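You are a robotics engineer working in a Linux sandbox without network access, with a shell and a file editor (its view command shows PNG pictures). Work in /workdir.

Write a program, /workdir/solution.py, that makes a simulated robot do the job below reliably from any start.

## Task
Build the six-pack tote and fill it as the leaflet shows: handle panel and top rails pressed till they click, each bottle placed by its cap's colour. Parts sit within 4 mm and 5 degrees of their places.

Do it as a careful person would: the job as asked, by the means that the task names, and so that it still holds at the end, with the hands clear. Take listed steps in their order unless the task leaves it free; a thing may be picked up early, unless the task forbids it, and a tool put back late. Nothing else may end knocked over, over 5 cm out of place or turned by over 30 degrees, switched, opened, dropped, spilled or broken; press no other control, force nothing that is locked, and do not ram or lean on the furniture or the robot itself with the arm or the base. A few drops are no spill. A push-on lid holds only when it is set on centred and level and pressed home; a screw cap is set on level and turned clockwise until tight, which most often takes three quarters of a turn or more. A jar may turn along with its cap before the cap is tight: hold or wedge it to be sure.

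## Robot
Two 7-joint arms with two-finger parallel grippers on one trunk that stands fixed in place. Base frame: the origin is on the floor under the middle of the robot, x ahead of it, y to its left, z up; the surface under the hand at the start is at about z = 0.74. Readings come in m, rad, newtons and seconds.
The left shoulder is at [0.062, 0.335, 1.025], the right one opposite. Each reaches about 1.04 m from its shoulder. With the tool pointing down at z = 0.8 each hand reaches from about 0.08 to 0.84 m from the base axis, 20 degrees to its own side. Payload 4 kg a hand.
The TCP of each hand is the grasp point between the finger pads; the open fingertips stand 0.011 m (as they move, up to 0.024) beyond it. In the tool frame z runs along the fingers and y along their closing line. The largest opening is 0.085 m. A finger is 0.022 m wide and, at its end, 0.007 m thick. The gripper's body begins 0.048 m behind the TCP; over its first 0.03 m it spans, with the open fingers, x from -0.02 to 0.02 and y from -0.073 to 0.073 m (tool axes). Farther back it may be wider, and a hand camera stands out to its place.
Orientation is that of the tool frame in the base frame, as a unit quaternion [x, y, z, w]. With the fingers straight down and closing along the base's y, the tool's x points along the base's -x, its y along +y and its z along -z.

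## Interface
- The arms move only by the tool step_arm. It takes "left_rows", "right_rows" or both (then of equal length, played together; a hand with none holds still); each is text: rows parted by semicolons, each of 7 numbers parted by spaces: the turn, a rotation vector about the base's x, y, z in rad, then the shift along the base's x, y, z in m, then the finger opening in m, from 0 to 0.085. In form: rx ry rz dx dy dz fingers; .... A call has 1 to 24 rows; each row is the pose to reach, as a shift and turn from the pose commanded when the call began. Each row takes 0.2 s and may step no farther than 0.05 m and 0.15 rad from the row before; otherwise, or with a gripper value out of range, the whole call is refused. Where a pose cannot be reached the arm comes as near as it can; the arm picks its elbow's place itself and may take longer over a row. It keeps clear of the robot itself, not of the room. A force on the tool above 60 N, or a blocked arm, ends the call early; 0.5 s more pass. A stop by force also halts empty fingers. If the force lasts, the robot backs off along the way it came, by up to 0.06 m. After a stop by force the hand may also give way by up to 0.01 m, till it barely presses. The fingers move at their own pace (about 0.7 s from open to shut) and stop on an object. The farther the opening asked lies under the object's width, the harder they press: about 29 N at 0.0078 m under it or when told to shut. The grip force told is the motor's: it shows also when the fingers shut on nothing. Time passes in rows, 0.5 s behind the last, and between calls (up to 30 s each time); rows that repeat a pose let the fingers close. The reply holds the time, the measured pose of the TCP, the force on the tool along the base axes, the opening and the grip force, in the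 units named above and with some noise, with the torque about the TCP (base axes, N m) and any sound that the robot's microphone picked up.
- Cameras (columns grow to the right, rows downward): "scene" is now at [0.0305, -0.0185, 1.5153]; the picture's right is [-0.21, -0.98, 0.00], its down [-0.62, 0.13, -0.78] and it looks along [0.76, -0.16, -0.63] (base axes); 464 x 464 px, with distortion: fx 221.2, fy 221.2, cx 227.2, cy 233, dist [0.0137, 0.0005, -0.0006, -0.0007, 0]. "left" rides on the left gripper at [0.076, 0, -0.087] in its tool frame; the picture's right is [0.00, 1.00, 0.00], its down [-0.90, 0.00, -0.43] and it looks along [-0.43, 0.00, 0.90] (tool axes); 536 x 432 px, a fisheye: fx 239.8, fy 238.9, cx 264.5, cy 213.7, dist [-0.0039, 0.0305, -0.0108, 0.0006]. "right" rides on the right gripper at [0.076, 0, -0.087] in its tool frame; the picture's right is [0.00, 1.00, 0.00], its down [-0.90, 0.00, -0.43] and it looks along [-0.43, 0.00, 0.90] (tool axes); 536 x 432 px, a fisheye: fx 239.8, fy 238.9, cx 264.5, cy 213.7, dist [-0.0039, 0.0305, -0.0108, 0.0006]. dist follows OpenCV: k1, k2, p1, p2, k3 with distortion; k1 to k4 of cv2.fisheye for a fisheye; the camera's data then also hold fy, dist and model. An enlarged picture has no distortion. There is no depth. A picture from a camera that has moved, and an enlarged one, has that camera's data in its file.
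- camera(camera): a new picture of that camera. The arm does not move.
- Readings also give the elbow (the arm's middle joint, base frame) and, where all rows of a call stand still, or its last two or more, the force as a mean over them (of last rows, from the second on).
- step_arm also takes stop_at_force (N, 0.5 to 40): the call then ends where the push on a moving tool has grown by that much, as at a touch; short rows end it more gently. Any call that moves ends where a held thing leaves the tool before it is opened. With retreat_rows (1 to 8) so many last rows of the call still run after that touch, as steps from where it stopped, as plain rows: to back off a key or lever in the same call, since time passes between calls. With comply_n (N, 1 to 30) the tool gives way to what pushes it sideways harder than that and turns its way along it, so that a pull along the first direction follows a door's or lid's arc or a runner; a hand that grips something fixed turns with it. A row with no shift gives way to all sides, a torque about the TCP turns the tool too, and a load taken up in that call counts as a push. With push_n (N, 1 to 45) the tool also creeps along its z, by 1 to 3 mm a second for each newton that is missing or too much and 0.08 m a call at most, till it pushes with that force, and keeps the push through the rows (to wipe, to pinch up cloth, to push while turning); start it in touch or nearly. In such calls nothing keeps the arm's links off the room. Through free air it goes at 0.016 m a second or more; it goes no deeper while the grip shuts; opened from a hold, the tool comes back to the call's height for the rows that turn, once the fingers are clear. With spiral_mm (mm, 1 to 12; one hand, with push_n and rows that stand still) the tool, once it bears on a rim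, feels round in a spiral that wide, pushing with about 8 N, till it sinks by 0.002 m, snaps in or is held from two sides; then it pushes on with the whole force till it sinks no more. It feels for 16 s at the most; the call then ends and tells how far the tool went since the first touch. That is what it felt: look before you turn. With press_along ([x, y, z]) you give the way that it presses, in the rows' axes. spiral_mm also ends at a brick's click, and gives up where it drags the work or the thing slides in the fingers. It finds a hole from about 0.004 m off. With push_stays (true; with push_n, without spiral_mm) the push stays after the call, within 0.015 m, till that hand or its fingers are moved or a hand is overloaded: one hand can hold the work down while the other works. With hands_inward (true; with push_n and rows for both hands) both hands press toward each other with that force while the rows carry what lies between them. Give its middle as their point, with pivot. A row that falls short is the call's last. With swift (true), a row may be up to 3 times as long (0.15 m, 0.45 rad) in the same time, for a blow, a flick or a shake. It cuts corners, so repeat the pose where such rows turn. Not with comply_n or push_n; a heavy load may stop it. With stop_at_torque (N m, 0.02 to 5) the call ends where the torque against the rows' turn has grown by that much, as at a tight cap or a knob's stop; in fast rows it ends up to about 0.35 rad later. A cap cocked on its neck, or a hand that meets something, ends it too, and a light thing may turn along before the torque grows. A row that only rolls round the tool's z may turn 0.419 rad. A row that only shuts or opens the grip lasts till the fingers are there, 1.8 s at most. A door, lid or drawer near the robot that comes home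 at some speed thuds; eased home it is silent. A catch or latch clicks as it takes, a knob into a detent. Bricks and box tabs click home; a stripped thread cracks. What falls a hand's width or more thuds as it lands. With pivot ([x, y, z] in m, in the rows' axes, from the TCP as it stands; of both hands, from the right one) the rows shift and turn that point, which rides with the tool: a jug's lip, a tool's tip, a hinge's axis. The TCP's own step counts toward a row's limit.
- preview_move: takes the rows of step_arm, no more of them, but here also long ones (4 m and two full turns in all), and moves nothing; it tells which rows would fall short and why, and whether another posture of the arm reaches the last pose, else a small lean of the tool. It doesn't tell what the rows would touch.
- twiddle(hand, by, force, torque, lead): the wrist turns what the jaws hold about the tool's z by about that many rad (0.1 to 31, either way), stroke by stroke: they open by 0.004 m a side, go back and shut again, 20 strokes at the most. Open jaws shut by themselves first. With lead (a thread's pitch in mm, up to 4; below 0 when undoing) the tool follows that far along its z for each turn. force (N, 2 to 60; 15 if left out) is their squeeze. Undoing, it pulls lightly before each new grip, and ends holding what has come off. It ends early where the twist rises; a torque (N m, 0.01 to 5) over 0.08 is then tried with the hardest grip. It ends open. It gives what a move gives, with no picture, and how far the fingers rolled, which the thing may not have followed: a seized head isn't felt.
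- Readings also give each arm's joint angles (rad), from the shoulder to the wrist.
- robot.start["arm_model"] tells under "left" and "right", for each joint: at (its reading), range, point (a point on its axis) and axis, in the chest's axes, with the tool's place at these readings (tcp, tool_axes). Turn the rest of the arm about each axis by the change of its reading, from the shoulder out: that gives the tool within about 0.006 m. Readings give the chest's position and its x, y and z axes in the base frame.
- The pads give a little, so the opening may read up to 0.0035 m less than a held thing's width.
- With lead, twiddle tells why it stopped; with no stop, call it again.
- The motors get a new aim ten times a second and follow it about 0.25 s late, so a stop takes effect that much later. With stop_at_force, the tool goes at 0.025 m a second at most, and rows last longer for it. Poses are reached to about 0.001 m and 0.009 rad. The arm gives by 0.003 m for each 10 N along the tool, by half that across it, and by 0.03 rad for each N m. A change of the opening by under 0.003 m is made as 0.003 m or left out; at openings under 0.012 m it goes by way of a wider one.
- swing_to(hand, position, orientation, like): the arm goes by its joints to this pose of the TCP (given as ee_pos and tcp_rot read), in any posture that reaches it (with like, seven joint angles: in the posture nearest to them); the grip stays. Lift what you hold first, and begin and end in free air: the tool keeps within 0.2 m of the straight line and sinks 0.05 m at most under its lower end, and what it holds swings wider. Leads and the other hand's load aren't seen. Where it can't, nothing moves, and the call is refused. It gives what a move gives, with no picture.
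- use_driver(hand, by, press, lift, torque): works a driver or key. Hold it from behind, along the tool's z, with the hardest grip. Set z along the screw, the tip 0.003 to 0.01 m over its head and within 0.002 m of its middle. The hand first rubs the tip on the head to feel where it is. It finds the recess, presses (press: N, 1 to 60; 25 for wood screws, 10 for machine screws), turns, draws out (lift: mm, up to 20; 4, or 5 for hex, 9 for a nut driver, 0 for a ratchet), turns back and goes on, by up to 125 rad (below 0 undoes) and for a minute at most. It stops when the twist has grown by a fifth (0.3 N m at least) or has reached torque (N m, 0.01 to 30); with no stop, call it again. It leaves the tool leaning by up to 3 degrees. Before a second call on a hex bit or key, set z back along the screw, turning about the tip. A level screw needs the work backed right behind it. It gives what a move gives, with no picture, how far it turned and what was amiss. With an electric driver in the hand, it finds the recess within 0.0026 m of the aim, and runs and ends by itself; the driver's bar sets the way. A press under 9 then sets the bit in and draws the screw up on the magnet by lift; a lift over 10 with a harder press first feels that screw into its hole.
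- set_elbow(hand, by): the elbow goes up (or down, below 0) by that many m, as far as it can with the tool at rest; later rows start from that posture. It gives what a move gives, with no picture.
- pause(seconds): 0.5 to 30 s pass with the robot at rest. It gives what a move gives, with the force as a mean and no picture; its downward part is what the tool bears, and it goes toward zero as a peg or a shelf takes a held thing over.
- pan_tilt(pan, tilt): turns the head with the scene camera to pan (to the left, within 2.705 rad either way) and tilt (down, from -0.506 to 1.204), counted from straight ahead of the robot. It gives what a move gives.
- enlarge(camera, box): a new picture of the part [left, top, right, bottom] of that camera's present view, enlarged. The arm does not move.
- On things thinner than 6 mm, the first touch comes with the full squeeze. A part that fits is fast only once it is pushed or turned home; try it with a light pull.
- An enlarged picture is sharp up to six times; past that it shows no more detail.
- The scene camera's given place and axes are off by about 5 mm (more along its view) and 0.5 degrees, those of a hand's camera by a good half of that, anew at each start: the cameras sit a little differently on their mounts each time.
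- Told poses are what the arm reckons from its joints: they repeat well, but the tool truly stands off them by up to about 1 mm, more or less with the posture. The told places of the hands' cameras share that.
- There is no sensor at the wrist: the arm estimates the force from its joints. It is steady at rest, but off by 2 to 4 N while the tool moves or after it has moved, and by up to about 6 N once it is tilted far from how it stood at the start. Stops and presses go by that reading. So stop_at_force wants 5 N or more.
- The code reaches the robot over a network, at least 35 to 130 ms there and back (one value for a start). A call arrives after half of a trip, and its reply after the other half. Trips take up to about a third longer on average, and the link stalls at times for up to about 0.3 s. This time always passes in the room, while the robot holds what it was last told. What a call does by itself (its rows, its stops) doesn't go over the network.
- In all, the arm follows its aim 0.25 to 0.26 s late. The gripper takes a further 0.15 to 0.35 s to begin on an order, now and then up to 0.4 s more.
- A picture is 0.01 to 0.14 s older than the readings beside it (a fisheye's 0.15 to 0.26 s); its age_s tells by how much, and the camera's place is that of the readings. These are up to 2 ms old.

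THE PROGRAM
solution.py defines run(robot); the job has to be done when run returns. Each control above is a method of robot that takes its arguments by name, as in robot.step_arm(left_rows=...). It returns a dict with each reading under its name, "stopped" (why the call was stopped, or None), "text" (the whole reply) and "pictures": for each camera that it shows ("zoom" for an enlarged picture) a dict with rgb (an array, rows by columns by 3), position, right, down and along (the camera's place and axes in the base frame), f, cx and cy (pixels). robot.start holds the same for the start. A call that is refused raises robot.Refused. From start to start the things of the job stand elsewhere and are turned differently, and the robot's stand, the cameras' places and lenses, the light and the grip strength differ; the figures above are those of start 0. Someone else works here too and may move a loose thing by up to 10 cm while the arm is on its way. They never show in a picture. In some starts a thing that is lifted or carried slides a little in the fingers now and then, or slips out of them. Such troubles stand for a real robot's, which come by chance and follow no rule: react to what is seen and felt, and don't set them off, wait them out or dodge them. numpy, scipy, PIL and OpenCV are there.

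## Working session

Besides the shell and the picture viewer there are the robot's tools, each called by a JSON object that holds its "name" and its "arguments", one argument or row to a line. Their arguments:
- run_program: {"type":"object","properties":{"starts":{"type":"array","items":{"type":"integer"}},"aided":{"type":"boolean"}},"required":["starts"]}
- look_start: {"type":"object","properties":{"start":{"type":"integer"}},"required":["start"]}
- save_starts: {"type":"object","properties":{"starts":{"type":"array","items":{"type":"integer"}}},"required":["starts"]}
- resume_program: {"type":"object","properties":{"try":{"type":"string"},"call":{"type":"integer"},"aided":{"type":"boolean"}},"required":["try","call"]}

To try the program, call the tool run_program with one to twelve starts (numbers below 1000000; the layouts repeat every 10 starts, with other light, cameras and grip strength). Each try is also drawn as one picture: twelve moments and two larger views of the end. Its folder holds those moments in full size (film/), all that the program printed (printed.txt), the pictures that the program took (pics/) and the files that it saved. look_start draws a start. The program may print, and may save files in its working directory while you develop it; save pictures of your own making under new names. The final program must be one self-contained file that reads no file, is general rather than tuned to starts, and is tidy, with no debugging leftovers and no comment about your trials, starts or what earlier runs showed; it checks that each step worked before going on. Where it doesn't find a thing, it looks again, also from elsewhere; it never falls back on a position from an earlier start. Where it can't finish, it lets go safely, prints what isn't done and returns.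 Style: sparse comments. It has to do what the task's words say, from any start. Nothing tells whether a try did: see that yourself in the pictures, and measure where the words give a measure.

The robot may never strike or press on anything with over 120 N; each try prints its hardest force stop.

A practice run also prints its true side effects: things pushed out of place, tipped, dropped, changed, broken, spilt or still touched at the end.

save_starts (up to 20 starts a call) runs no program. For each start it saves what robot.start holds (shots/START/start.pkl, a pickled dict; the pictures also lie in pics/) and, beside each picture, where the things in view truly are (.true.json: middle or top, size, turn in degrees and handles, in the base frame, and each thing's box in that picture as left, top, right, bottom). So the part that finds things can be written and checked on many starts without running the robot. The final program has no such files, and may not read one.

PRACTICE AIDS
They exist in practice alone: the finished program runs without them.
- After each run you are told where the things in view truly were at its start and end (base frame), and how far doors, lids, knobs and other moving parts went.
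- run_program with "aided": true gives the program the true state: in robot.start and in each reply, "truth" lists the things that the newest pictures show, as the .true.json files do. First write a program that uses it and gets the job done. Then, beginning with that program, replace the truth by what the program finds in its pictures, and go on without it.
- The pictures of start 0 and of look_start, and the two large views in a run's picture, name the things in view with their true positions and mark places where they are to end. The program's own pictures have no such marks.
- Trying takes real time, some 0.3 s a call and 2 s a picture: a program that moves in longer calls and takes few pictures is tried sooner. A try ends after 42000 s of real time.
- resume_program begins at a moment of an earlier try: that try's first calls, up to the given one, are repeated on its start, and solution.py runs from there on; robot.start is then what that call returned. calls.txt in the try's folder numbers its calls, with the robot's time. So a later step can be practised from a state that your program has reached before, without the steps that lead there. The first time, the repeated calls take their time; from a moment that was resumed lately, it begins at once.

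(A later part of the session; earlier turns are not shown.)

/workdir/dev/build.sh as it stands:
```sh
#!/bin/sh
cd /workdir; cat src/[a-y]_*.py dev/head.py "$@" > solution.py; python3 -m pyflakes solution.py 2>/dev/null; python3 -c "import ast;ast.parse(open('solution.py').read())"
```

```bash
cd /workdir; ls; wc -l src/*.py; cat dev/b.sh; cat dev/m1.py; cat dev/head.py; cat dev/inj.py
```

```text
dev
pics
runs
shots
solution.py
src
src_v19
src_v24
start0
   117 src/a_geom.py
   299 src/b_shapes.py
   324 src/c_vision.py
   110 src/c_x_fallen.py
   190 src/d_arm.py
    62 src/e_eyes.py
   302 src/f_plan.py
   375 src/g_bench.py
   919 src/h_job.py
  2698 total
#!/bin/sh
# b.sh RESUME LAST [extra files]
cd /workdir; R="$1"; L="$2"; shift; shift
sed "1s|.*|RESUME, LAST = $R, $L|" dev/m1.py > /tmp/m1x.py; dev/build.sh /tmp/m1x.py "$@"
RESUME, LAST = None, 99
def main(robot):
    if RESUME:
        jobs = [load_state('/workdir/runs/%s.pkl' % r, robot) for r in RESUME]
        def off(j):
            if 'left_ee_pos' in robot.start: return sum(np.abs(j.arms[h].T[:3, 3] - robot.start[h + '_ee_pos']).sum() for h in HANDS)
            return min(np.linalg.norm(j.eyes.place(h)[:3, 3] - p['position']) for h in j.eyes.lens for p in robot.start['pictures'].values())
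        job = min(jobs, key=off); note('resumed', [off(j) for j in jobs]); upgrade(job)
    else:
        job = Job(robot); job.prepare(); job.done = 0; save_state(job, 0)
    while job.missing() and job.done < LAST:
        before_step(job)
        job.persist(job.fit_next); job.done = len(job.steps) - len(job.missing()); save_state(job, job.done)
        if not job.missing(): job.persist(job.inspect)
    job.let_go()
    note('DONE'); job.eyes.look('scene', together(job.family(job.floor)).corners(), 0.03)
def before_step(job): pass
def upgrade(job):
    if not hasattr(job, 'lost'): job.lost, job.rng = [], np.random.default_rng(0)
    for t in job.things:
        for k, v in dict(fallen=False, fitted=t.seat is not None, trace=(), bound=None).items(): t.__dict__.setdefault(k, v)
    for t in job.things + job.lost:
        if t.__dict__.get('origin') is None: t.origin = t.trace[1][0][1] if t.trace else t.T
    job.table.colour = 'table'; job.trouble = None
    for t in job.things + job.lost: t.__dict__.pop('shape', None)
_persist, _errs = Job.persist, [0]
def persist(self, step):
    seen = []
    def once():
        if len(seen) > 3 and len(set(seen[-4:])) == 1: raise RuntimeError('gave up: ' + seen[-1])
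        try: return step()
        except Trouble as e:
            seen.append(str(e)); _errs[0] += 1
            if not isinstance(e, Slipped) and not isinstance(self.robot, Replay): save_state(self, 'e%d' % _errs[0])
            raise
    return _persist(self, once)
Job.persist = persist
Replay = globals().get('Replay', type(None))
_review = Job.review
def review(self):
    if not self.lost or isinstance(self.robot, Replay): return _review(self)
    self.park_free(); _errs[0] += 1; save_state(self, 'l%d' % _errs[0]); _review(self); save_state(self, 't%d' % _errs[0])
Job.review = review
_upgrade = upgrade
def upgrade(job):
    _upgrade(job)
    for a in job.arms.values(): a.rest = pose((0.47, 0.77 * a.side, 1.12), pointing(42 * a.side, 18))
# ---- dev only
import pickle as _pk, time as _time, traceback as _tb
np.set_printoptions(precision=2, suppress=True, linewidth=220)
class Recorder:
    def __init__(self, robot):
        self._r, self.start, self.Refused, self.log, self.t = robot, robot.start, robot.Refused, [], 0
    def __getattr__(self, name):
        def call(**kw):
            r = getattr(self._r, name)(**kw)
            self.t = r.get('t', self.t)
            slim = dict(r); slim['pictures'] = {k: {a: b for a, b in p.items() if a != 'rgb'} for k, p in (r.get('pictures') or {}).items()}
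            self.log.append((name, kw, slim))
            if r.get('stopped'): note('STOP', r['stopped'][8:75])
            extra = [l for l in r['text'].splitlines() if name not in ('camera', 'enlarge') and not l.startswith(('t:', 'left_', 'right_', 'chest', 'head pan', 'stopped', 'left joints allow', 'right joints allow'))]
            extra = [l for l in extra if name != 'set_elbow']
            if extra: note('TEXT', ' / '.join(extra)[:300])
            return r
        return call
    def save(self):
        _pk.dump(dict(start=self.start, log=self.log), open('log.pkl', 'wb'))
_rec, _out = [None], [None]
def _fmt(x):
    if isinstance(x, np.ndarray) and x.shape == (4, 4):
        return '[%.1f %.1f %.1f|%.2f %.2f %.2f]' % (*(x[:3, 3] / MM), *Rotation.from_matrix(x[:3, :3]).as_euler('xyz', degrees=True))
    if isinstance(x, str) and x.startswith('stopped in'): return 'stopped'
    if isinstance(x, (float, np.floating)): return '%.2f' % x
    return str(x)
def note(*a):
    r = _rec[0]
    print('%4d %4.0f' % ((len(r.log), r.t) if r else (0, 0)), *map(_fmt, a), file=_out[0], flush=True)
def run(robot):
    rec = _rec[0] = Recorder(robot); _out[0] = open('notes.txt', 'w')
    try: main(rec)
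    except Exception as e:
        note(_tb.format_exc() if not isinstance(e, Trouble) else 'TROUBLE ' + str(e)); print(repr(e)[:100])
    finally: rec.save(); _out[0].close()
def _named():
    out = {}
    for k, v in globals().items():
        if isinstance(v, (Shape, Kind, type)) or k in ('LEAFLET', 'LEAFLET_FOOT'): out[k] = v
    for c in CAPS:
        out['B' + c] = BOTTLES[c]; out['P' + c] = bottle_pieces(c)
    return out
def save_state(job, tag):
    ids = {id(v): k for k, v in _named().items() if not isinstance(v, type) or v.__module__ == Job.__module__}; ids[id(job.robot)] = 'robot'
    class P(_pk.Pickler):
        def persistent_id(self, o): return ids.get(id(o))
    for v in job.eyes.lens.values(): v.image = None; v.picture = {k: x for k, x in v.picture.items() if k != 'rgb'}
    P(open('state_%s.pkl' % tag, 'wb')).dump(job); note('STATE', tag)
def load_state(path, robot):
    names = dict(_named(), robot=robot)
    class U(_pk.Unpickler):
        def persistent_load(self, k): return names[k]
    return U(open(path, 'rb')).load()
# lets parts go on the way, to practise getting them back
INJ = dict(rows=None, picks=0, at=None)
_send, _take = Arm.send, Job.take
def send(self, poses, **options):
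    if self.load and INJ['rows'] is not None:
        k = INJ['rows']; INJ['rows'] -= len(poses)
        if k < len(poses) and not options:
            INJ['rows'] = None; k = max(k, 0)
            poses = (list(poses) + [poses[-1]] * 3)[:k + 3]
            rows = [[*Rotation.from_matrix(T[:3, :3] @ self.aim[:3, :3].T).as_rotvec(), *(T[:3, 3] - self.aim[:3, 3]), 0 if i < k else min(self.held_width + 0.008, WIDE)] for i, T in enumerate(poses)]
            self.read(self.robot.step_arm(**{self.name + "_rows": "; ".join(" ".join(f"{x:.5f}" for x in row) for row in rows[:24])}))
            self.aim = self.T; thing, self.load = self.load, None
            self.grip(0); self.load = thing
            note('LET', thing.name, thing.T); raise Slipped(self)
    return _send(self, poses, **options)
def take(self, thing, plan):
    if INJ['at'] is None:
        s = self.robot.start; p = next(iter(s['pictures'].values()))
        INJ['rng'] = rng = np.random.default_rng(int(p['f'] * 1e4) + SALT)
        a = int(rng.integers(*FIRST)); INJ['at'] = [a, a + int(rng.integers(1, 3))]; note('INJECT', INJ['at'])
    INJ['rows'] = None
    if not thing.fallen and (RAILS_TOO or thing.kind is not TOP_RAIL):
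        INJ['picks'] += 1
        if INJ['picks'] in INJ['at']: INJ['rows'] = int(INJ['rng'].integers(*ROWS))
    return _take(self, thing, plan)
Arm.send, Job.take = send, take
def before_step(job):
    global LAST
    if INJ['at'] and INJ['picks'] + 1 >= INJ['at'][1] and not any(t.fallen for t in job.things): LAST = min(LAST, job.done + 1)
SALT, FIRST, ROWS, RAILS_TOO = 0, (1, 6), (10, 28), False
```

```bash
cd /workdir; cat src/a_*.py src/b_*.py src/c_*.py
```

```text
"""Builds the six-pack tote shown on the leaflet and fills it with the six bottles."""
import math
from collections import namedtuple
from contextlib import suppress
from functools import cache, cached_property
from heapq import heappop, heappush, merge
from itertools import chain, count, islice, product

import cv2
import numpy as np
from numpy.linalg import inv
from scipy.optimize import least_squares
from scipy.spatial import ConvexHull
from scipy.spatial.transform import Rotation

MM = 0.001
DEG = np.pi / 180
UP = np.array([0.0, 0.0, 1.0])
HANDS = ("left", "right")


class Trouble(Exception):
    """A step did not work out."""


class Slipped(Trouble):
    def __init__(self, arm):
        super().__init__(f"the {arm.load.name} has slipped in the fingers")
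        self.arm = arm


# ---------------------------------------------------------------- poses

def pose(p=(0, 0, 0), R=None):
    T = np.eye(4)
    T[:3, 3] = p
    if R is not None:
        T[:3, :3] = R
    return T


def about(axis, angle):
    c, s = math.cos(angle), math.sin(angle)
    return np.array((((1, 0, 0), (0, c, -s), (0, s, c)), ((c, 0, s), (0, 1, 0), (-s, 0, c)), ((c, -s, 0), (s, c, 0), (0, 0, 1)))[axis])


def turn(axis, degrees):
    return about("xyz".index(axis), degrees * DEG)


def flat(x, y, z, yaw=0.0):
    return pose((x, y, z), turn("z", yaw))


def apply(T, points):
    return np.asarray(points) @ T[:3, :3].T + T[:3, 3]


def shifted(T, by):
    return pose(T[:3, 3] + by, T[:3, :3])


def tilted(T, point, degrees, axis="y"):
    """T turned about one of its own points."""
    return T @ pose(point, turn(axis, degrees)) @ pose(-np.asarray(point))


def levelled(T, point):
    """T turned about one of its own points till its y stands upright."""
    turning = Rotation.align_vectors([UP], [T[:3, 1] * math.copysign(1, T[2, 1])])[0].as_matrix()
    return pose(apply(T, point), turning @ T[:3, :3]) @ pose(-point)


def nudged(T, d):
    """T shifted by d[:3] and turned by d[3:] about its origin, in its own axes."""
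    return T @ pose(d[:3], Rotation.from_rotvec(d[3:]).as_matrix())


def offset(A, B):
    """The nudge that takes A to B."""
    D = inv(A) @ B
    return np.r_[D[:3, 3], Rotation.from_matrix(D[:3, :3]).as_rotvec()]


def apart(A, B):
    """Distance in mm and angle in degrees between two poses."""
    d = offset(A, B)
    return np.linalg.norm(d[:3]) / MM, np.linalg.norm(d[3:]) / DEG


def between(A, B, s):
    rot = Rotation.from_matrix(B[:3, :3] @ A[:3, :3].T).as_rotvec()
    return pose(A[:3, 3] + s * (B[:3, 3] - A[:3, 3]), Rotation.from_rotvec(s * rot).as_matrix() @ A[:3, :3])


def yaw_of(T):
    return np.arctan2(T[1, 0], T[0, 0]) / DEG


def wrap(degrees, period=360):
    return (degrees + period / 2) % period - period / 2


def unit(v):
    return v / (np.linalg.norm(v, axis=-1, keepdims=True) + 1e-12)


def pointing(heading, lean, roll=0.0):
    """Tool axes with the fingers leaning from straight down toward heading, camera on top."""
    return turn("z", heading) @ turn("y", -lean) @ np.diag([1.0, -1.0, -1.0]) @ turn("z", roll)


def spread(x, y, z, rx, ry, rz):
    """Standard deviations of a pose, given in mm and degrees."""
    return np.array([x * MM, y * MM, z * MM, rx * DEG, ry * DEG, rz * DEG])


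# ---------------------------------------------------------------- shapes (drawn in mm)

class Shape:
    """Convex solids for hiding and bumping, and the edges that a camera sees."""

    def __init__(self, colour=None):
        self.colour = colour
        self.solids, self.corners, self.edges = [], [], []
        self.profile = None

    def solid(self, points):
        points = np.array(points, float) * MM
        planes = ConvexHull(points).equations
        self.solids.append(planes[np.unique(planes.round(5), axis=0, return_index=True)[1]])
        self.corners.append(points)
        return self

    def block(self, xs, ys, zs):
        return self.solid([(x, y, z) for x in xs for y in ys for z in zs])

    def slab(self, outline, half):
        return self.solid([(x, y, z) for x, z in outline for y in (-half, half)])

    def edge(self, a, b, normal, other):
        self.edges.append([np.array(a) * MM, np.array(b) * MM, normal, other])

    def prism(self, outline, ends, axis, faces=(True, True), sides=True):
        """Edges of an anticlockwise outline drawn out along y (axis 1) or z (axis 2)."""
        def lift(p, w):
            return np.insert(np.array(p, float), axis, w)

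        outline = np.array(outline, float)
        steps = np.roll(outline, -1, 0) - outline
        normals = unit(np.c_[steps[:, 1], -steps[:, 0]])
        for i, (a, step, n) in enumerate(zip(outline, steps, normals)):
            for w, sign, wanted in zip(ends, (-1, 1), faces):
                if wanted and np.linalg.norm(step) > 3:
                    self.edge(lift(a, w), lift(a + step, w), lift(n, 0), lift((0, 0), sign))
            if sides and n @ normals[i - 1] < 0.8:
                self.edge(lift(a, ends[0]), lift(a, ends[1]), lift(n, 0), lift(normals[i - 1], 0))
        return self

    def slot(self, x, y, half_x, half_y, z):
        return self.prism(rectangle(half_x, half_y, x, y)[::-1], (z, z), 2, (False, True), False)

    @cached_property
    def hull(self):
        return np.vstack(self.corners)

    @cached_property
    def box(self):
        return np.array(list(product(*zip(self.hull.min(0), self.hull.max(0)))))

    @cached_property
    def ball(self):
        middle = (self.hull.min(0) + self.hull.max(0)) / 2
        return middle, np.linalg.norm(self.hull - middle, axis=1).max()

    def holds(self, points):
        return np.any([(points @ planes[:, :3].T + planes[:, 3] < 0).all(1) for planes in self.solids], 0)

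    @cached_property
    def wires(self):
        """Points along the edges of the solids."""
        points = []
        for corners, planes in zip(self.corners, self.solids):
            on = (np.abs(corners @ planes[:, :3].T + planes[:, 3]) < 1e-5).astype(int)
            for i, j in zip(*np.nonzero(np.triu(on @ on.T >= 2, 1))):
                count = int(np.linalg.norm(corners[i] - corners[j]) / (12 * MM)) + 2
                points.append(np.linspace(corners[i], corners[j], count))
        return np.unique(np.vstack(points).round(5), axis=0)

    @cached_property
    def skin(self):
        """Points spread over the surface, and their outward normals, each as long as the area it stands for."""
        low, size = self.hull.min(0), np.ptp(self.hull, axis=0)
        counts = np.ceil(size / np.sqrt(size @ np.roll(size, 1) / 100)).astype(int)
        cells = low + size * (np.array(list(np.ndindex(*counts))) + 0.5) / counts
        points, normals = [], []
        for axis, way in product(range(3), (-1, 1)):
            out, layer = way * np.eye(3)[axis], cells[cells[:, axis] == cells[0, axis]]
            eye = self.ball[0] + 1000 * out
            share = cast(eye, layer, [(self, np.eye(4))])[0]
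            on = np.isfinite(share)
            points += list(eye + share[on, None] * (layer[on] - eye))
            normals += [out * np.prod(np.delete(size / counts, axis))] * on.sum()
        return np.array(points), np.array(normals)

    @cached_property
    def flips(self):
        """The half turns after which the shape looks the same, and those after which it does not."""
        middle, found = self.ball[0], ([np.eye(4)], [])
        for axis in "xyz":
            T = pose(middle, turn(axis, 180)) @ pose(-middle)
            found[int(np.linalg.norm(apply(T, self.hull)[:, None] - self.hull, axis=2).min(1).max() > MM)].append(T)
        return found

    @property
    def unlike(self):
        """One of each of the ways round that are easily mistaken for one another."""
        _, thickness, height = np.ptp(self.hull, axis=0)
        on_its_side = [tilted(np.eye(4), self.ball[0], 90, "x")] * int(height < 2 * thickness)
        return [np.eye(4)] + self.flips[1][:4 // len(self.flips[0]) - 1] + on_its_side


def rectangle(half_x, half_y, x=0, y=0):
    return [(x - half_x, y - half_y), (x + half_x, y - half_y), (x + half_x, y + half_y), (x - half_x, y + half_y)]


def mirrored(right_half):
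    return list(right_half) + [(-x, z) for x, z in reversed(right_half)]


TONGUE, WALL, SLAT_HEIGHT, RAIL_HEIGHT, FLOOR_HEIGHT = 11.5, 96, 32, 12, 16
END_AT, DIVIDER_AT, SLAT_AT, TENON_AT = 108, 35, 71, 36
BOTTLE_HEIGHT = 228


def floor_shape():
    s = Shape("wood").block((-84, 84), (-124, 124), (-FLOOR_HEIGHT, 0))
    s.prism(rectangle(84, 124), (-FLOOR_HEIGHT, 0), 2).slot(0, 0, 4.5, 22.7, 0)
    for side in (-1, 1):
        s.slot(0, side * END_AT, 60.8, 6.5, 0).slot(0, side * DIVIDER_AT, 50.7, 3.5, 0)
    return s


def end_shape():
    s = Shape("wood").block((-82, 82), (-6, 6), (0, WALL)).block((-60, 60), (-6, 6), (-TONGUE, 0))
    section = [(-82, -6), (82, -6), (82, 6)]
    for x, half in ((SLAT_AT, 3.5), (0, 4.5), (-SLAT_AT, 3.5)):
        section += [(x + half, 6), (x + half, 0), (x - half, 0), (x - half, 6)]
    s.prism(section + [(-82, 6)], (0, WALL), 2, (False, True))
    for x, side in ((-71, -1), (71, 1)):
        s.edge((x - 11, -6, 0), (x + 11, -6, 0), (0, -1, 0), (0, 0, -1))
        s.block((side * TENON_AT - 10, side * TENON_AT + 10), (-6, 0), (WALL, WALL + 9))
        s.prism(rectangle(10, 3, side * TENON_AT, -3), (WALL, WALL + 9), 2, (False, True))
    return s.prism(rectangle(60, 6), (1.5 - TONGUE, 0), 2, (True, False))


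def divider_shape():
    s = Shape("wood").block((-67.5, 67.5), (-3, 3), (0, 35)).block((-50, 50), (-3, 3), (-TONGUE, 0))
    for side in (-1, 1):
        s.slab([(side * x, z) for x, z in ((4.5, 35), (67.5, 35), (67.5, 66), (63.5, 70), (7.5, 70), (4.5, 66))], 3)
    half = [(50, 1.2 - TONGUE), (50, 0), (67.5, 0), (67.5, 66), (63.5, 70), (7.5, 70), (4.5, 66), (4.5, 35)]
    return s.prism(mirrored(half), (-3, 3), 1)


def handle_shape():
    s = Shape("green").block((-22, 22), (-4, 4), (-TONGUE, 0)).block((-107.5, 107.5), (-4, 4), (35.5, 95))
    s.block((-31.5, 31.5), (-4, 4), (0, 36)).slab(mirrored([(90, 95), (62.5, 158)]), 4)
    s.slab(mirrored([(59.5, 184), (58, 195), (48, 205)]), 4)
    for side in (-1, 1):
        s.block((side * 38.5, side * 107.5), (-4, 4), (0, 36))
        s.slab([(side * x, z) for x, z in ((43, 158), (62, 158), (59.5, 184), (43, 184))], 4)
    half = [(22, 0.7 - TONGUE), (22, 0), (28.5, 0), (31.5, 4), (31.5, 35.5), (38.5, 35.5), (38.5, 4), (41.5, 0),
            (107.5, 0), (107.5, 95), (90, 95), (62, 159), (58, 195), (48, 205)]
    s.prism(mirrored(half), (-4, 4), 1)
    for z, facing in ((158, 1), (184, -1)):
        for y in (-4, 4):
            s.edge((-30, y, z), (30, y, z), (0, 0, facing), (0, np.sign(y), 0))
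    return s


def bar_shape(colour, half_x, half_y, height):
    s = Shape(colour).block((-half_x, half_x), (-half_y, half_y), (0, height))
    return s.prism(rectangle(half_x, half_y), (0, height), 2)


def rail_shape():
    s = bar_shape("green", 82, 9, RAIL_HEIGHT)
    for side in (-1, 1):
        s.slot(side * TENON_AT, 0, 10.6, 3.6, RAIL_HEIGHT)
    return s


def round_shape(colour, profile):
    s = Shape(colour)
    s.profile = np.array(profile) * MM
    for ends in zip(profile[:-1], profile[1:]):
        s.solid([(r * np.cos(a), r * np.sin(a), z) for r, z in ends for a in np.arange(12) * np.pi / 6])
    return s


@cache
def bottle_pieces(colour):
    """Foot, label, shoulder, neck label, neck and cap."""
    bands = [(None, [(30.3, 0), (30.3, 30)]), (colour, [(30.5, 30), (30.5, 110)]),
             ("glass", [(30.3, 110), (30.3, 122), (15, 175)]), (colour, [(15.3, 175), (14, 200)]),
             ("glass", [(13.7, 200), (12.7, 222)]), ("cap", [(16, 222), (13.5, BOTTLE_HEIGHT)])]
    return [(round_shape(*band), np.eye(4)) for band in bands]


def bottle_shape(colour):
    """A bottle in one piece, whose skin counts only where it is coloured."""
    s = round_shape(colour, [(30.4, 0), (30.4, 122), (15, 175), (13.5, BOTTLE_HEIGHT)])
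    points, normals = s.skin
    s.skin = points, normals * (np.digitize(points[:, 2:] / MM, (30, 110, 175, 200, 222)) % 2)
    return s


FLOOR, END, DIVIDER, HANDLE = floor_shape(), end_shape(), divider_shape(), handle_shape()
PLAIN_SLAT, NAME_SLAT = bar_shape("wood", 107.5, 3, SLAT_HEIGHT), bar_shape("green", 107.5, 3, SLAT_HEIGHT)
RAIL = rail_shape()
LEANING = pose(R=turn("y", 31) @ turn("z", 90))
LEAFLET = [(bar_shape("paper", 210, 2, 297), LEANING)]
LEAFLET_FOOT = [(bar_shape("paper", 210, 2, 50), LEANING), (Shape("table").block((-35, 0), (-210, 210), (-1, 0)), np.eye(4))]
PANEL_RACK, SLAT_RACK = bar_shape("rack", 80, 95, 18), bar_shape("rack", 60, 100, 16)


def fingertip(opening):
    """How far the fingers reach past the TCP, in mm as the opening."""
    return np.sqrt(57.5 ** 2 - (opening / 2 - 5.5) ** 2) - 33


@cache
def gripper_shape(opening):
    """The hand in its tool frame at this opening in mm."""
    half, tip = opening / 2, fingertip(opening)
    elbow, elbow_z = 61.5 + 0.63 * half - 0.0075 * half ** 2, -66 - 0.4 * half
    s = Shape()
    for side in (-1, 1):
        def piece(x, outline):
            s.solid([(sx * x, side * y, z) for y, z in outline for sx in (-1, 1)])

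        piece(11, rectangle(3.5, 19, half + 3.5, tip - 19))
        piece(8, rectangle(6.3, 17, half + 6.3, tip - 23))
        piece(14, [(half + 2, tip - 38), (half + 13, tip - 38), (half + 31, tip - 44), (half + 34, tip - 50),
                   (half + 2, tip - 53)])
        piece(19, [(half + 2, tip - 41), (half + 14, tip - 41), (20, -80), (7, -80)])
        piece(16, [(half + 22, tip - 50), (half + 34, tip - 46), (elbow, elbow_z + 5), (elbow, elbow_z - 4),
                   (elbow - 10, elbow_z - 6)])
        piece(12, [(elbow - 20, elbow_z + 12), (elbow - 8, elbow_z - 6), (35, -90), (25, -75)])
    s.solid([(x, side * y, z) for x in (-20, 20) for side in (-1, 1) for y, z in ((20, -48), (42, -78), (38, -100))])
    ring = np.arange(10) * np.pi / 5
    s.solid([(r * np.cos(a), r * np.sin(a), z) for r, z in ((39, -98), (42, -200), (48, -310)) for a in ring])
    return s.block((-56, -30), (-17, 17), (-122, -82)).block((36, 87), (-46, 46), (-177, -130))


CAMERA = Shape().slab([(66, -94), (90, -82), (103, -105), (78, -118), (38, -128)], 17)


def hand_at(T, width):
    return [(gripper_shape(int(round(width / MM))), T), (CAMERA, T)]


def cast(eye, points, pieces, grow=0.0):
    """For rays from the eye through the points: at what share of the way each first meets a piece, and which."""
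    first, which = np.full(len(points), np.inf), np.full(len(points), -1)
    for i, (shape, T) in enumerate(pieces):
        back = inv(T)
        start = apply(back, eye)
        rays = apply(back, points) - start
        middle, radius = shape.ball
        near = np.flatnonzero(np.linalg.norm(np.cross(unit(rays), middle - start), axis=1) < radius + grow)
        for planes in shape.solids if len(near) else ():
            rate = rays[near] @ planes[:, :3].T
            rate[np.abs(rate) < 1e-12] = 1e-12
            reach = (grow - planes[:, :3] @ start - planes[:, 3]) / rate
< truncated lines 376-586 >
...oints - T[:3, 3], pull) @ T[:3, :3]]

    def find_steps(self, tangent, colour, reach):
        marks = np.arange(-int(reach / self.STEP) - 4, int(reach / self.STEP) + 5) * self.STEP
        line = self.pixels[:, None] + marks[:, None] * self.normal[:, None]
        rgb = np.mean([self.view.colours(line + s * tangent[:, None]) for s in (-2, -1, 0, 1, 2)], 0)
        rise = np.linalg.norm(rgb[:, 2:] - rgb[:, :-2], axis=2)
        left, middle, right = rise[:, 2:-4], rise[:, 3:-3], rise[:, 4:-2]
        place = marks[4:-4] + self.STEP * (left - right) / np.minimum(2 * (left + right - 2 * middle), -1e-6)
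        strength = np.maximum(middle / (rgb[:, 4:-4].mean(2) + 40) - 0.015, 0)
        strength = strength / (strength + 0.06) * ((middle > left) & (middle >= right))
        for name in set(colour):
            rows = colour == name
            likeness = np.maximum(self.view.likeness(rgb[rows, :-8], name), self.view.likeness(rgb[rows, 2:-6], name))
            strength[rows] *= np.interp(likeness, (0, 1), (0.4 if name in CAPS else 0.1, 1))
        best = np.argsort(-strength, axis=1)[:, :self.PEAKS]
        self.strength = np.take_along_axis(strength, best, 1)
        self.steps = np.where(self.strength > 0, np.take_along_axis(place, best, 1), 1e3)


def fit(views, bodies, others=(), reach=(4.0, 1.5, 1.0), view_doubt=None, spacing=7.0):
    """Moves the bodies (and, given a doubt, the cameras) till their edges lie on those in the views.

    Each entry of reach is one round and tells how far, in mm, it searches.
    """
    movers = list(bodies) + (list(views) if view_doubt is not None else [])
    doubt = np.concatenate([b.doubt for b in bodies] + [view_doubt] * (len(movers) - len(bodies)))
    first = [m.T.copy() for m in movers]
    rng = np.random.default_rng(0)
    for distance in reach:
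        obstacles = [piece for b in bodies for piece in b.placed()] + list(others)
        sets = [Edges(b, v, obstacles, distance, spacing * (1.5 if distance > 3 else 1)) for v in views for b in bodies]
        sets = [e for e in sets if e.count]
        if not sets:
            break
        J = np.zeros((sum(e.count for e in sets), len(doubt)))
        owner = np.concatenate([[bodies.index(e.body)] * e.count for e in sets])
        row = 0
        for e in sets:
            for mover, block in ((e.body, e.by_body), (e.view, e.by_view)):
                if mover in movers:
                    J[row:row + e.count, 6 * movers.index(mover):][:, :6] = block
            row += e.count
        J *= doubt
        steps, strength, scale = (np.concatenate([getattr(e, key) for e in sets]) for key in ("steps", "strength", "scale"))
        fine = np.hypot(0.6, 0.3 * scale)
        moved = np.concatenate([offset(a, m.T) for a, m in zip(first, movers)]) / doubt

        def score(x, blur):
            near = strength * np.exp(-0.5 * ((steps - (J @ x)[:, None]) / blur[:, None]) ** 2)
            return near.max(1).sum() - 2 * np.sum((x + moved) ** 2)

        def climb(x, blurs):
            for blur in blurs:
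                for _ in range(3):
                    miss = steps - (J @ x)[:, None]
                    near = strength ** 2 * np.exp(-0.5 * (miss / blur[:, None]) ** 2)
                    near /= near.sum(1, keepdims=True) + 0.1
                    weight = 0.25 * near.sum(1) / blur ** 2
                    H = J.T @ (J * weight[:, None]) + np.eye(len(x))
                    x = x + np.linalg.solve(H, J.T @ (0.25 * (near * miss).sum(1) / blur ** 2) - x - moved)
            return x, H

        wide = np.hypot(fine, 0.25 * distance * scale)
        starts = [np.zeros(len(doubt))]
        if distance > 2:
            guesses = rng.normal(size=(600, len(doubt)))
            guesses *= np.minimum(1, distance * rng.uniform(0.3, 1, 600) / np.abs(guesses @ J.T / scale).max(1))[:, None]
            starts += sorted(guesses, key=lambda x: -score(x, wide))[:8]
        results = [climb(x, (wide, (wide + fine) / 2, fine)) for x in starts] + [climb(starts[0], (fine, fine))]
        x, H = max(results, key=lambda r: score(r[0], fine))
        error = np.sqrt(np.diag(np.linalg.inv(H))) * doubt
        hit = (np.minimum(strength / 0.4, 1) * (np.abs(steps - (J @ x)[:, None]) < 1.5 * fine[:, None])).max(1)
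        for i, mover in enumerate(movers):
            mover.T = nudged(mover.T, (x * doubt)[6 * i:6 * i + 6])
            if i < len(bodies):
                mover.seen, mover.error = int((owner == i).sum()), error[6 * i:6 * i + 6]
                mover.support = hit[owner == i].sum() / max(mover.seen, 1)
    return bodies


def stencil(pieces, view, count):
    """Points that a view shows of some pieces, by colour, and a fringe of points beside them."""
    local = apply(inv(view.T), np.vstack([apply(T, shape.hull) for shape, T in pieces]))
    depth = local[:, 2].mean()
    across = local[:, :2] / np.maximum(local[:, 2:], 0.3 * depth) * depth
    low, high = across.min(0) - 0.015, across.max(0) + 0.015
    step = np.sqrt(np.prod(high - low) / 3000)
    u, v = np.meshgrid(np.arange(low[0], high[0], step), np.arange(low[1], high[1], step))
    eye, through = view.T[:3, 3], apply(view.T, np.c_[u.ravel(), v.ravel(), np.full(u.size, depth)])
    share, which = cast(eye, through, pieces)
    on = which >= 0
    distance = cv2.distanceTransform((~on).reshape(u.shape).astype(np.uint8), cv2.DIST_L2, 3).ravel() * step
    rng = np.random.default_rng(0)
    picks, fringe = rng.permutation(np.flatnonzero(on))[:count], (distance > 0.003) & (distance < 0.012)
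    colours = np.array([str(shape.colour) for shape, _ in pieces])[which[picks]]
    points = eye + share[picks, None] * (through[picks] - eye)
    return {c: points[colours == c] for c in sorted(set(colours)) if c in COLOURS}, rng.permutation(through[fringe])[:count // 2]


def search(body, view, places, yaws, others=()):
    """Slides and turns a body to where its colours best match the view; tells how well, from 0 to 1."""
    names = {shape.colour for shape, _ in body.pieces} & set(COLOURS)
    sharp = {c: view.likeness(view.image, c) for c in names}
    sharp["fringe"] = np.max([sharp[c] for c in names - {"table"}], 0)
    unknown = view.cover(list(others) + view.blockers)
    for image in sharp.values():
        image[unknown] = 0.2
    per_metre = view.f[0] / np.linalg.norm(body.T[:3, 3] - view.T[:3, 3])
    lying = flat(0, 0, 0, -yaw_of(body.T)) @ pose(body.T[2, 3] * UP, body.T[:3, :3])

    def best(places, yaws, blur, count, keep):
        maps = {c: np.pad(cv2.GaussianBlur(m, (0, 0), blur * per_metre), 1) for c, m in sharp.items()}
        middle, found = places.mean(0), []
        moves = (np.c_[places - middle, np.zeros(len(places))] @ view.T[:3, :3]).astype(np.float32)

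        def total(points, colour):
            local = apply(inv(view.T), points).astype(np.float32) + moves[:, None]
            return view.colours(view.pixels(local) + 1, maps[colour]).sum(1)

        for yaw in yaws:
            T = flat(*middle, 0, yaw) @ lying
            inner, fringe = stencil([(shape, T @ t) for shape, t in body.pieces], view, count)
            scores = sum(total(p, c) for c, p in inner.items()) / sum(map(len, inner.values()))
            scores = scores - 0.5 * total(fringe, "fringe") / len(fringe)
            found += [(scores[i], places[i], yaw) for i in np.argsort(-scores)[:keep]]
        return sorted(found, key=lambda f: -f[0])

    def distinct(found, count, distance, angle):
        leads = []
        for _, place, yaw in found:
            if all(np.linalg.norm(place - p) > distance or abs(wrap(yaw - a)) > angle for p, a in leads):
                leads.append((place, yaw))
                if len(leads) == count:
                    break
        return leads

    def refine(place, yaw):
        for step in (0.007, 0.005, 0.002):
            turns = np.arange(-2, 3) * step * 450 if len(yaws) > 1 else np.zeros(1)
            score, place, yaw = best(grid(place, 3 * step, step), yaw + turns, step / 2, 400, 1)[0]
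        return score, place, yaw

    spots = distinct(best(places, yaws[::2], 0.009, 120, 60), 3, 0.07, 360)
    leads = sorted((f for place, _ in spots for f in best(grid(place, 0.048, 0.008), yaws, 0.005, 200, 3)), key=lambda f: -f[0])
    score, place, yaw = max((refine(*lead) for lead in distinct(leads, 4, 0.02, 10)), key=lambda f: f[0])
    body.T = flat(*place, 0, yaw) @ lying
    return score


def grid(middle, reach, step):
    marks = np.arange(-round(reach / step), round(reach / step) + 1) * step
    return np.array(list(product(marks, marks))) + middle[:2]


# ---------------------------------------------------------------- finding a part that has fallen

def sample(image, pixels, outside):
    return cv2.remap(image, pixels.astype(np.float32), None, cv2.INTER_NEAREST, borderValue=outside)


class Relief:
    """A map of the height of whatever stands on the table."""
    CORNER, CELL, SIZE = np.array([0.3, -1.0]), 0.003, (340, 600)

    def __init__(self, pieces, level):
        cells = np.dstack(np.meshgrid(*map(np.arange, self.SIZE))).reshape(-1, 2)
        sky = np.array([0.7, 0, 1000])
        share = cast(sky, np.c_[self.CORNER + self.CELL * cells, np.full(len(cells), level)], pieces)[0]
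        self.level = level
        self.heights = (sky[2] + np.minimum(share, 1) * (level - sky[2])).reshape(self.SIZE[::-1]).astype(np.float32)

    def rise(self, points):
        """How far each set of points has to go up to rest on the relief."""
        return (sample(self.heights, (points[..., :2] - self.CORNER) / self.CELL, self.level) - points[..., 2]).max(1)


class Clues:
    """How much each pixel of an enlarged view speaks for or against a part of some colour."""

    def __init__(self, view, colour, known, earlier=None, vacated=()):
        self.view, self.eye = view, view.T[:3, 3]
        rays = view.rays(np.dstack(np.meshgrid(*map(np.arange, view.size)))[::2, ::2])
        pieces = known + view.blockers
        depth, which = (a.reshape(rays.shape[:2]) for a in cast(self.eye, self.eye + rays.reshape(-1, 3), pieces))
        same = np.array([shape.colour not in ("table", "green" if colour == "wood" else "wood") for shape, _ in pieces] + [True])

        def grown(mask, by):
            return cv2.resize(cv2.dilate(mask.astype(np.uint8), np.ones((by, by))), view.size.tolist()) > 0

        like = 2 * view.likeness(view.image, colour) - 1
        self.votes = np.where(grown(same[which], 3), np.minimum(like, 0), like)
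        if earlier:
            low, high = (shrink(earlier.image, np.ones((2, 2))) for shrink in (cv2.erode, cv2.dilate))
            change = np.maximum(low - view.image, view.image - high).max(2) / view.white.mean()
            self.votes = np.where(grown(view.cover(vacated), 11), self.votes, np.minimum(like, np.interp(change, (3, 12), (-0.4, 1))))
        self.votes[view.cover(view.blockers)] = 0
        self.depth = cv2.resize(np.minimum(depth, 9).astype(np.float32), view.size.tolist(), interpolation=cv2.INTER_NEAREST)
        self.range = np.median(depth[depth < 9]) if (depth < 9).any() else 1
        sure = cv2.GaussianBlur(self.votes, (0, 0), 1.5)[::2, ::2] > 0.3
        self.spots = self.eye + rays[sure] * np.minimum(depth, 1.2 * self.range)[sure, None]

    def rate(self, points, normals, blur):
        """The area of clues that each set of surface points covers."""
        votes = cv2.GaussianBlur(self.votes.astype(np.float32), (0, 0), blur * self.view.f[0] / self.range)
        out = points - self.eye.astype(np.float32)
        distance = np.linalg.norm(out, axis=2)
        pixels = self.view.pixels(out @ self.view.T[:3, :3].astype(np.float32))
        facing = np.maximum(-(normals * out).sum(2), 0) * (distance < sample(self.depth, pixels, 0) + 0.008)
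        return (sample(votes, pixels, 0) * facing / distance ** 3).sum(1) * self.range ** 2


def coverage(shape, clues, poses):
    poses = np.array(poses)
    points, normals = (v @ poses[:, :3, :3].transpose(0, 2, 1) for v in shape.skin)
    return sum(c.rate(points + poses[:, None, :3, 3], normals, 2 * MM) for c in clues)


def landings(shape, T, relief):
    """Poses of a part that has dropped straight down from T and leans more or less to one side."""
    poses = [tilted(T, (0, 0, shape.hull[:, 2].min()), lean, "x") for lean in (0, -10, 10, -22, 22, -35, 35)]
    return [shifted(T, relief.rise(apply(T, shape.skin[0] * (0.95, 0, 1))[None])[0] * UP) for T in poses]


def rummage(shape, clues, relief, rng, likely, count=6):
    """Some poses, the best first, in which a part rests on the relief and covers the clues."""
    spots, middle = np.vstack([c.spots for c in clues]), shape.ball[0]
    skin = [v.astype(np.float32) for v in (shape.skin[0] - middle, shape.skin[1])]
    if not len(spots):
        return []

    def rate(R, places, blur):
        points, normals = (v @ R.as_matrix().transpose(0, 2, 1).astype(np.float32) for v in skin)
        places = places * (1, 1, 0)
        places[:, 2] = relief.rise(points * (0.96, 0.96, 1) + places[:, None])
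        return sum(c.rate(points + places[:, None].astype(np.float32), normals, blur) for c in clues), places

    def jolt(n, yaw, tilt):
        tilts = rng.normal(size=(n, 3)) * (1, 1, 0) * tilt * (rng.random((n, 1)) < 0.5)
        return Rotation.from_rotvec(tilts * DEG) * Rotation.from_rotvec(rng.normal(size=(n, 1)) * yaw * DEG * UP)

    n = 6000
    sides = np.array([turn("x", 90), turn("x", -90)] * 4 + [turn(*way) for way in (("x", 0), ("x", 180), ("y", 90), ("y", -90))])
    seeds = np.array(likely)[rng.integers(len(likely), size=n // 2)]
    R = Rotation.concatenate([jolt(3 * n, 360, 25) * Rotation.from_matrix(sides[rng.integers(len(sides), size=3 * n)]),
                              jolt(len(seeds), 12, 8) * Rotation.from_matrix(seeds[:, :3, :3])])
    places = np.vstack([spots[rng.integers(len(spots), size=3 * n)], seeds[:, :3] @ np.r_[middle, 1]])
    places += 0.02 * rng.normal(size=places.shape)
    scores = rate(R, places, 0.01)[0]
    for keep, step in ((600, 14), (400, 10), (200, 8), (200, 6), (120, 4), (80, 3), (60, 2), (60, 1.5), (40, 1)):
        parents, children = np.repeat(np.argsort(-scores)[:keep], n // keep), n // keep
        moves = np.arange(len(parents))[:, None] % children > 0
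        R = jolt(len(parents), step * moves, step * moves) * R[parents]
        scores, places = rate(R, places[parents] + step * MM * moves * rng.normal(size=(len(parents), 3)), (1 + step / 2) * MM)
        best = scores.reshape(keep, -1).argmax(1) + np.arange(keep) * children
        R, places, scores = R[best], places[best], scores[best]
    found = []
    for i in np.argsort(-scores):
        T = pose(places[i], R[i].as_matrix()) @ pose(-middle)
        if all(np.linalg.norm(apply(T @ flip, shape.hull) - apply(other, shape.hull), axis=1).max() > 0.015
               for other in found for flip in sum(shape.flips, [])):
            found.append(T)
    return found[:count]
```

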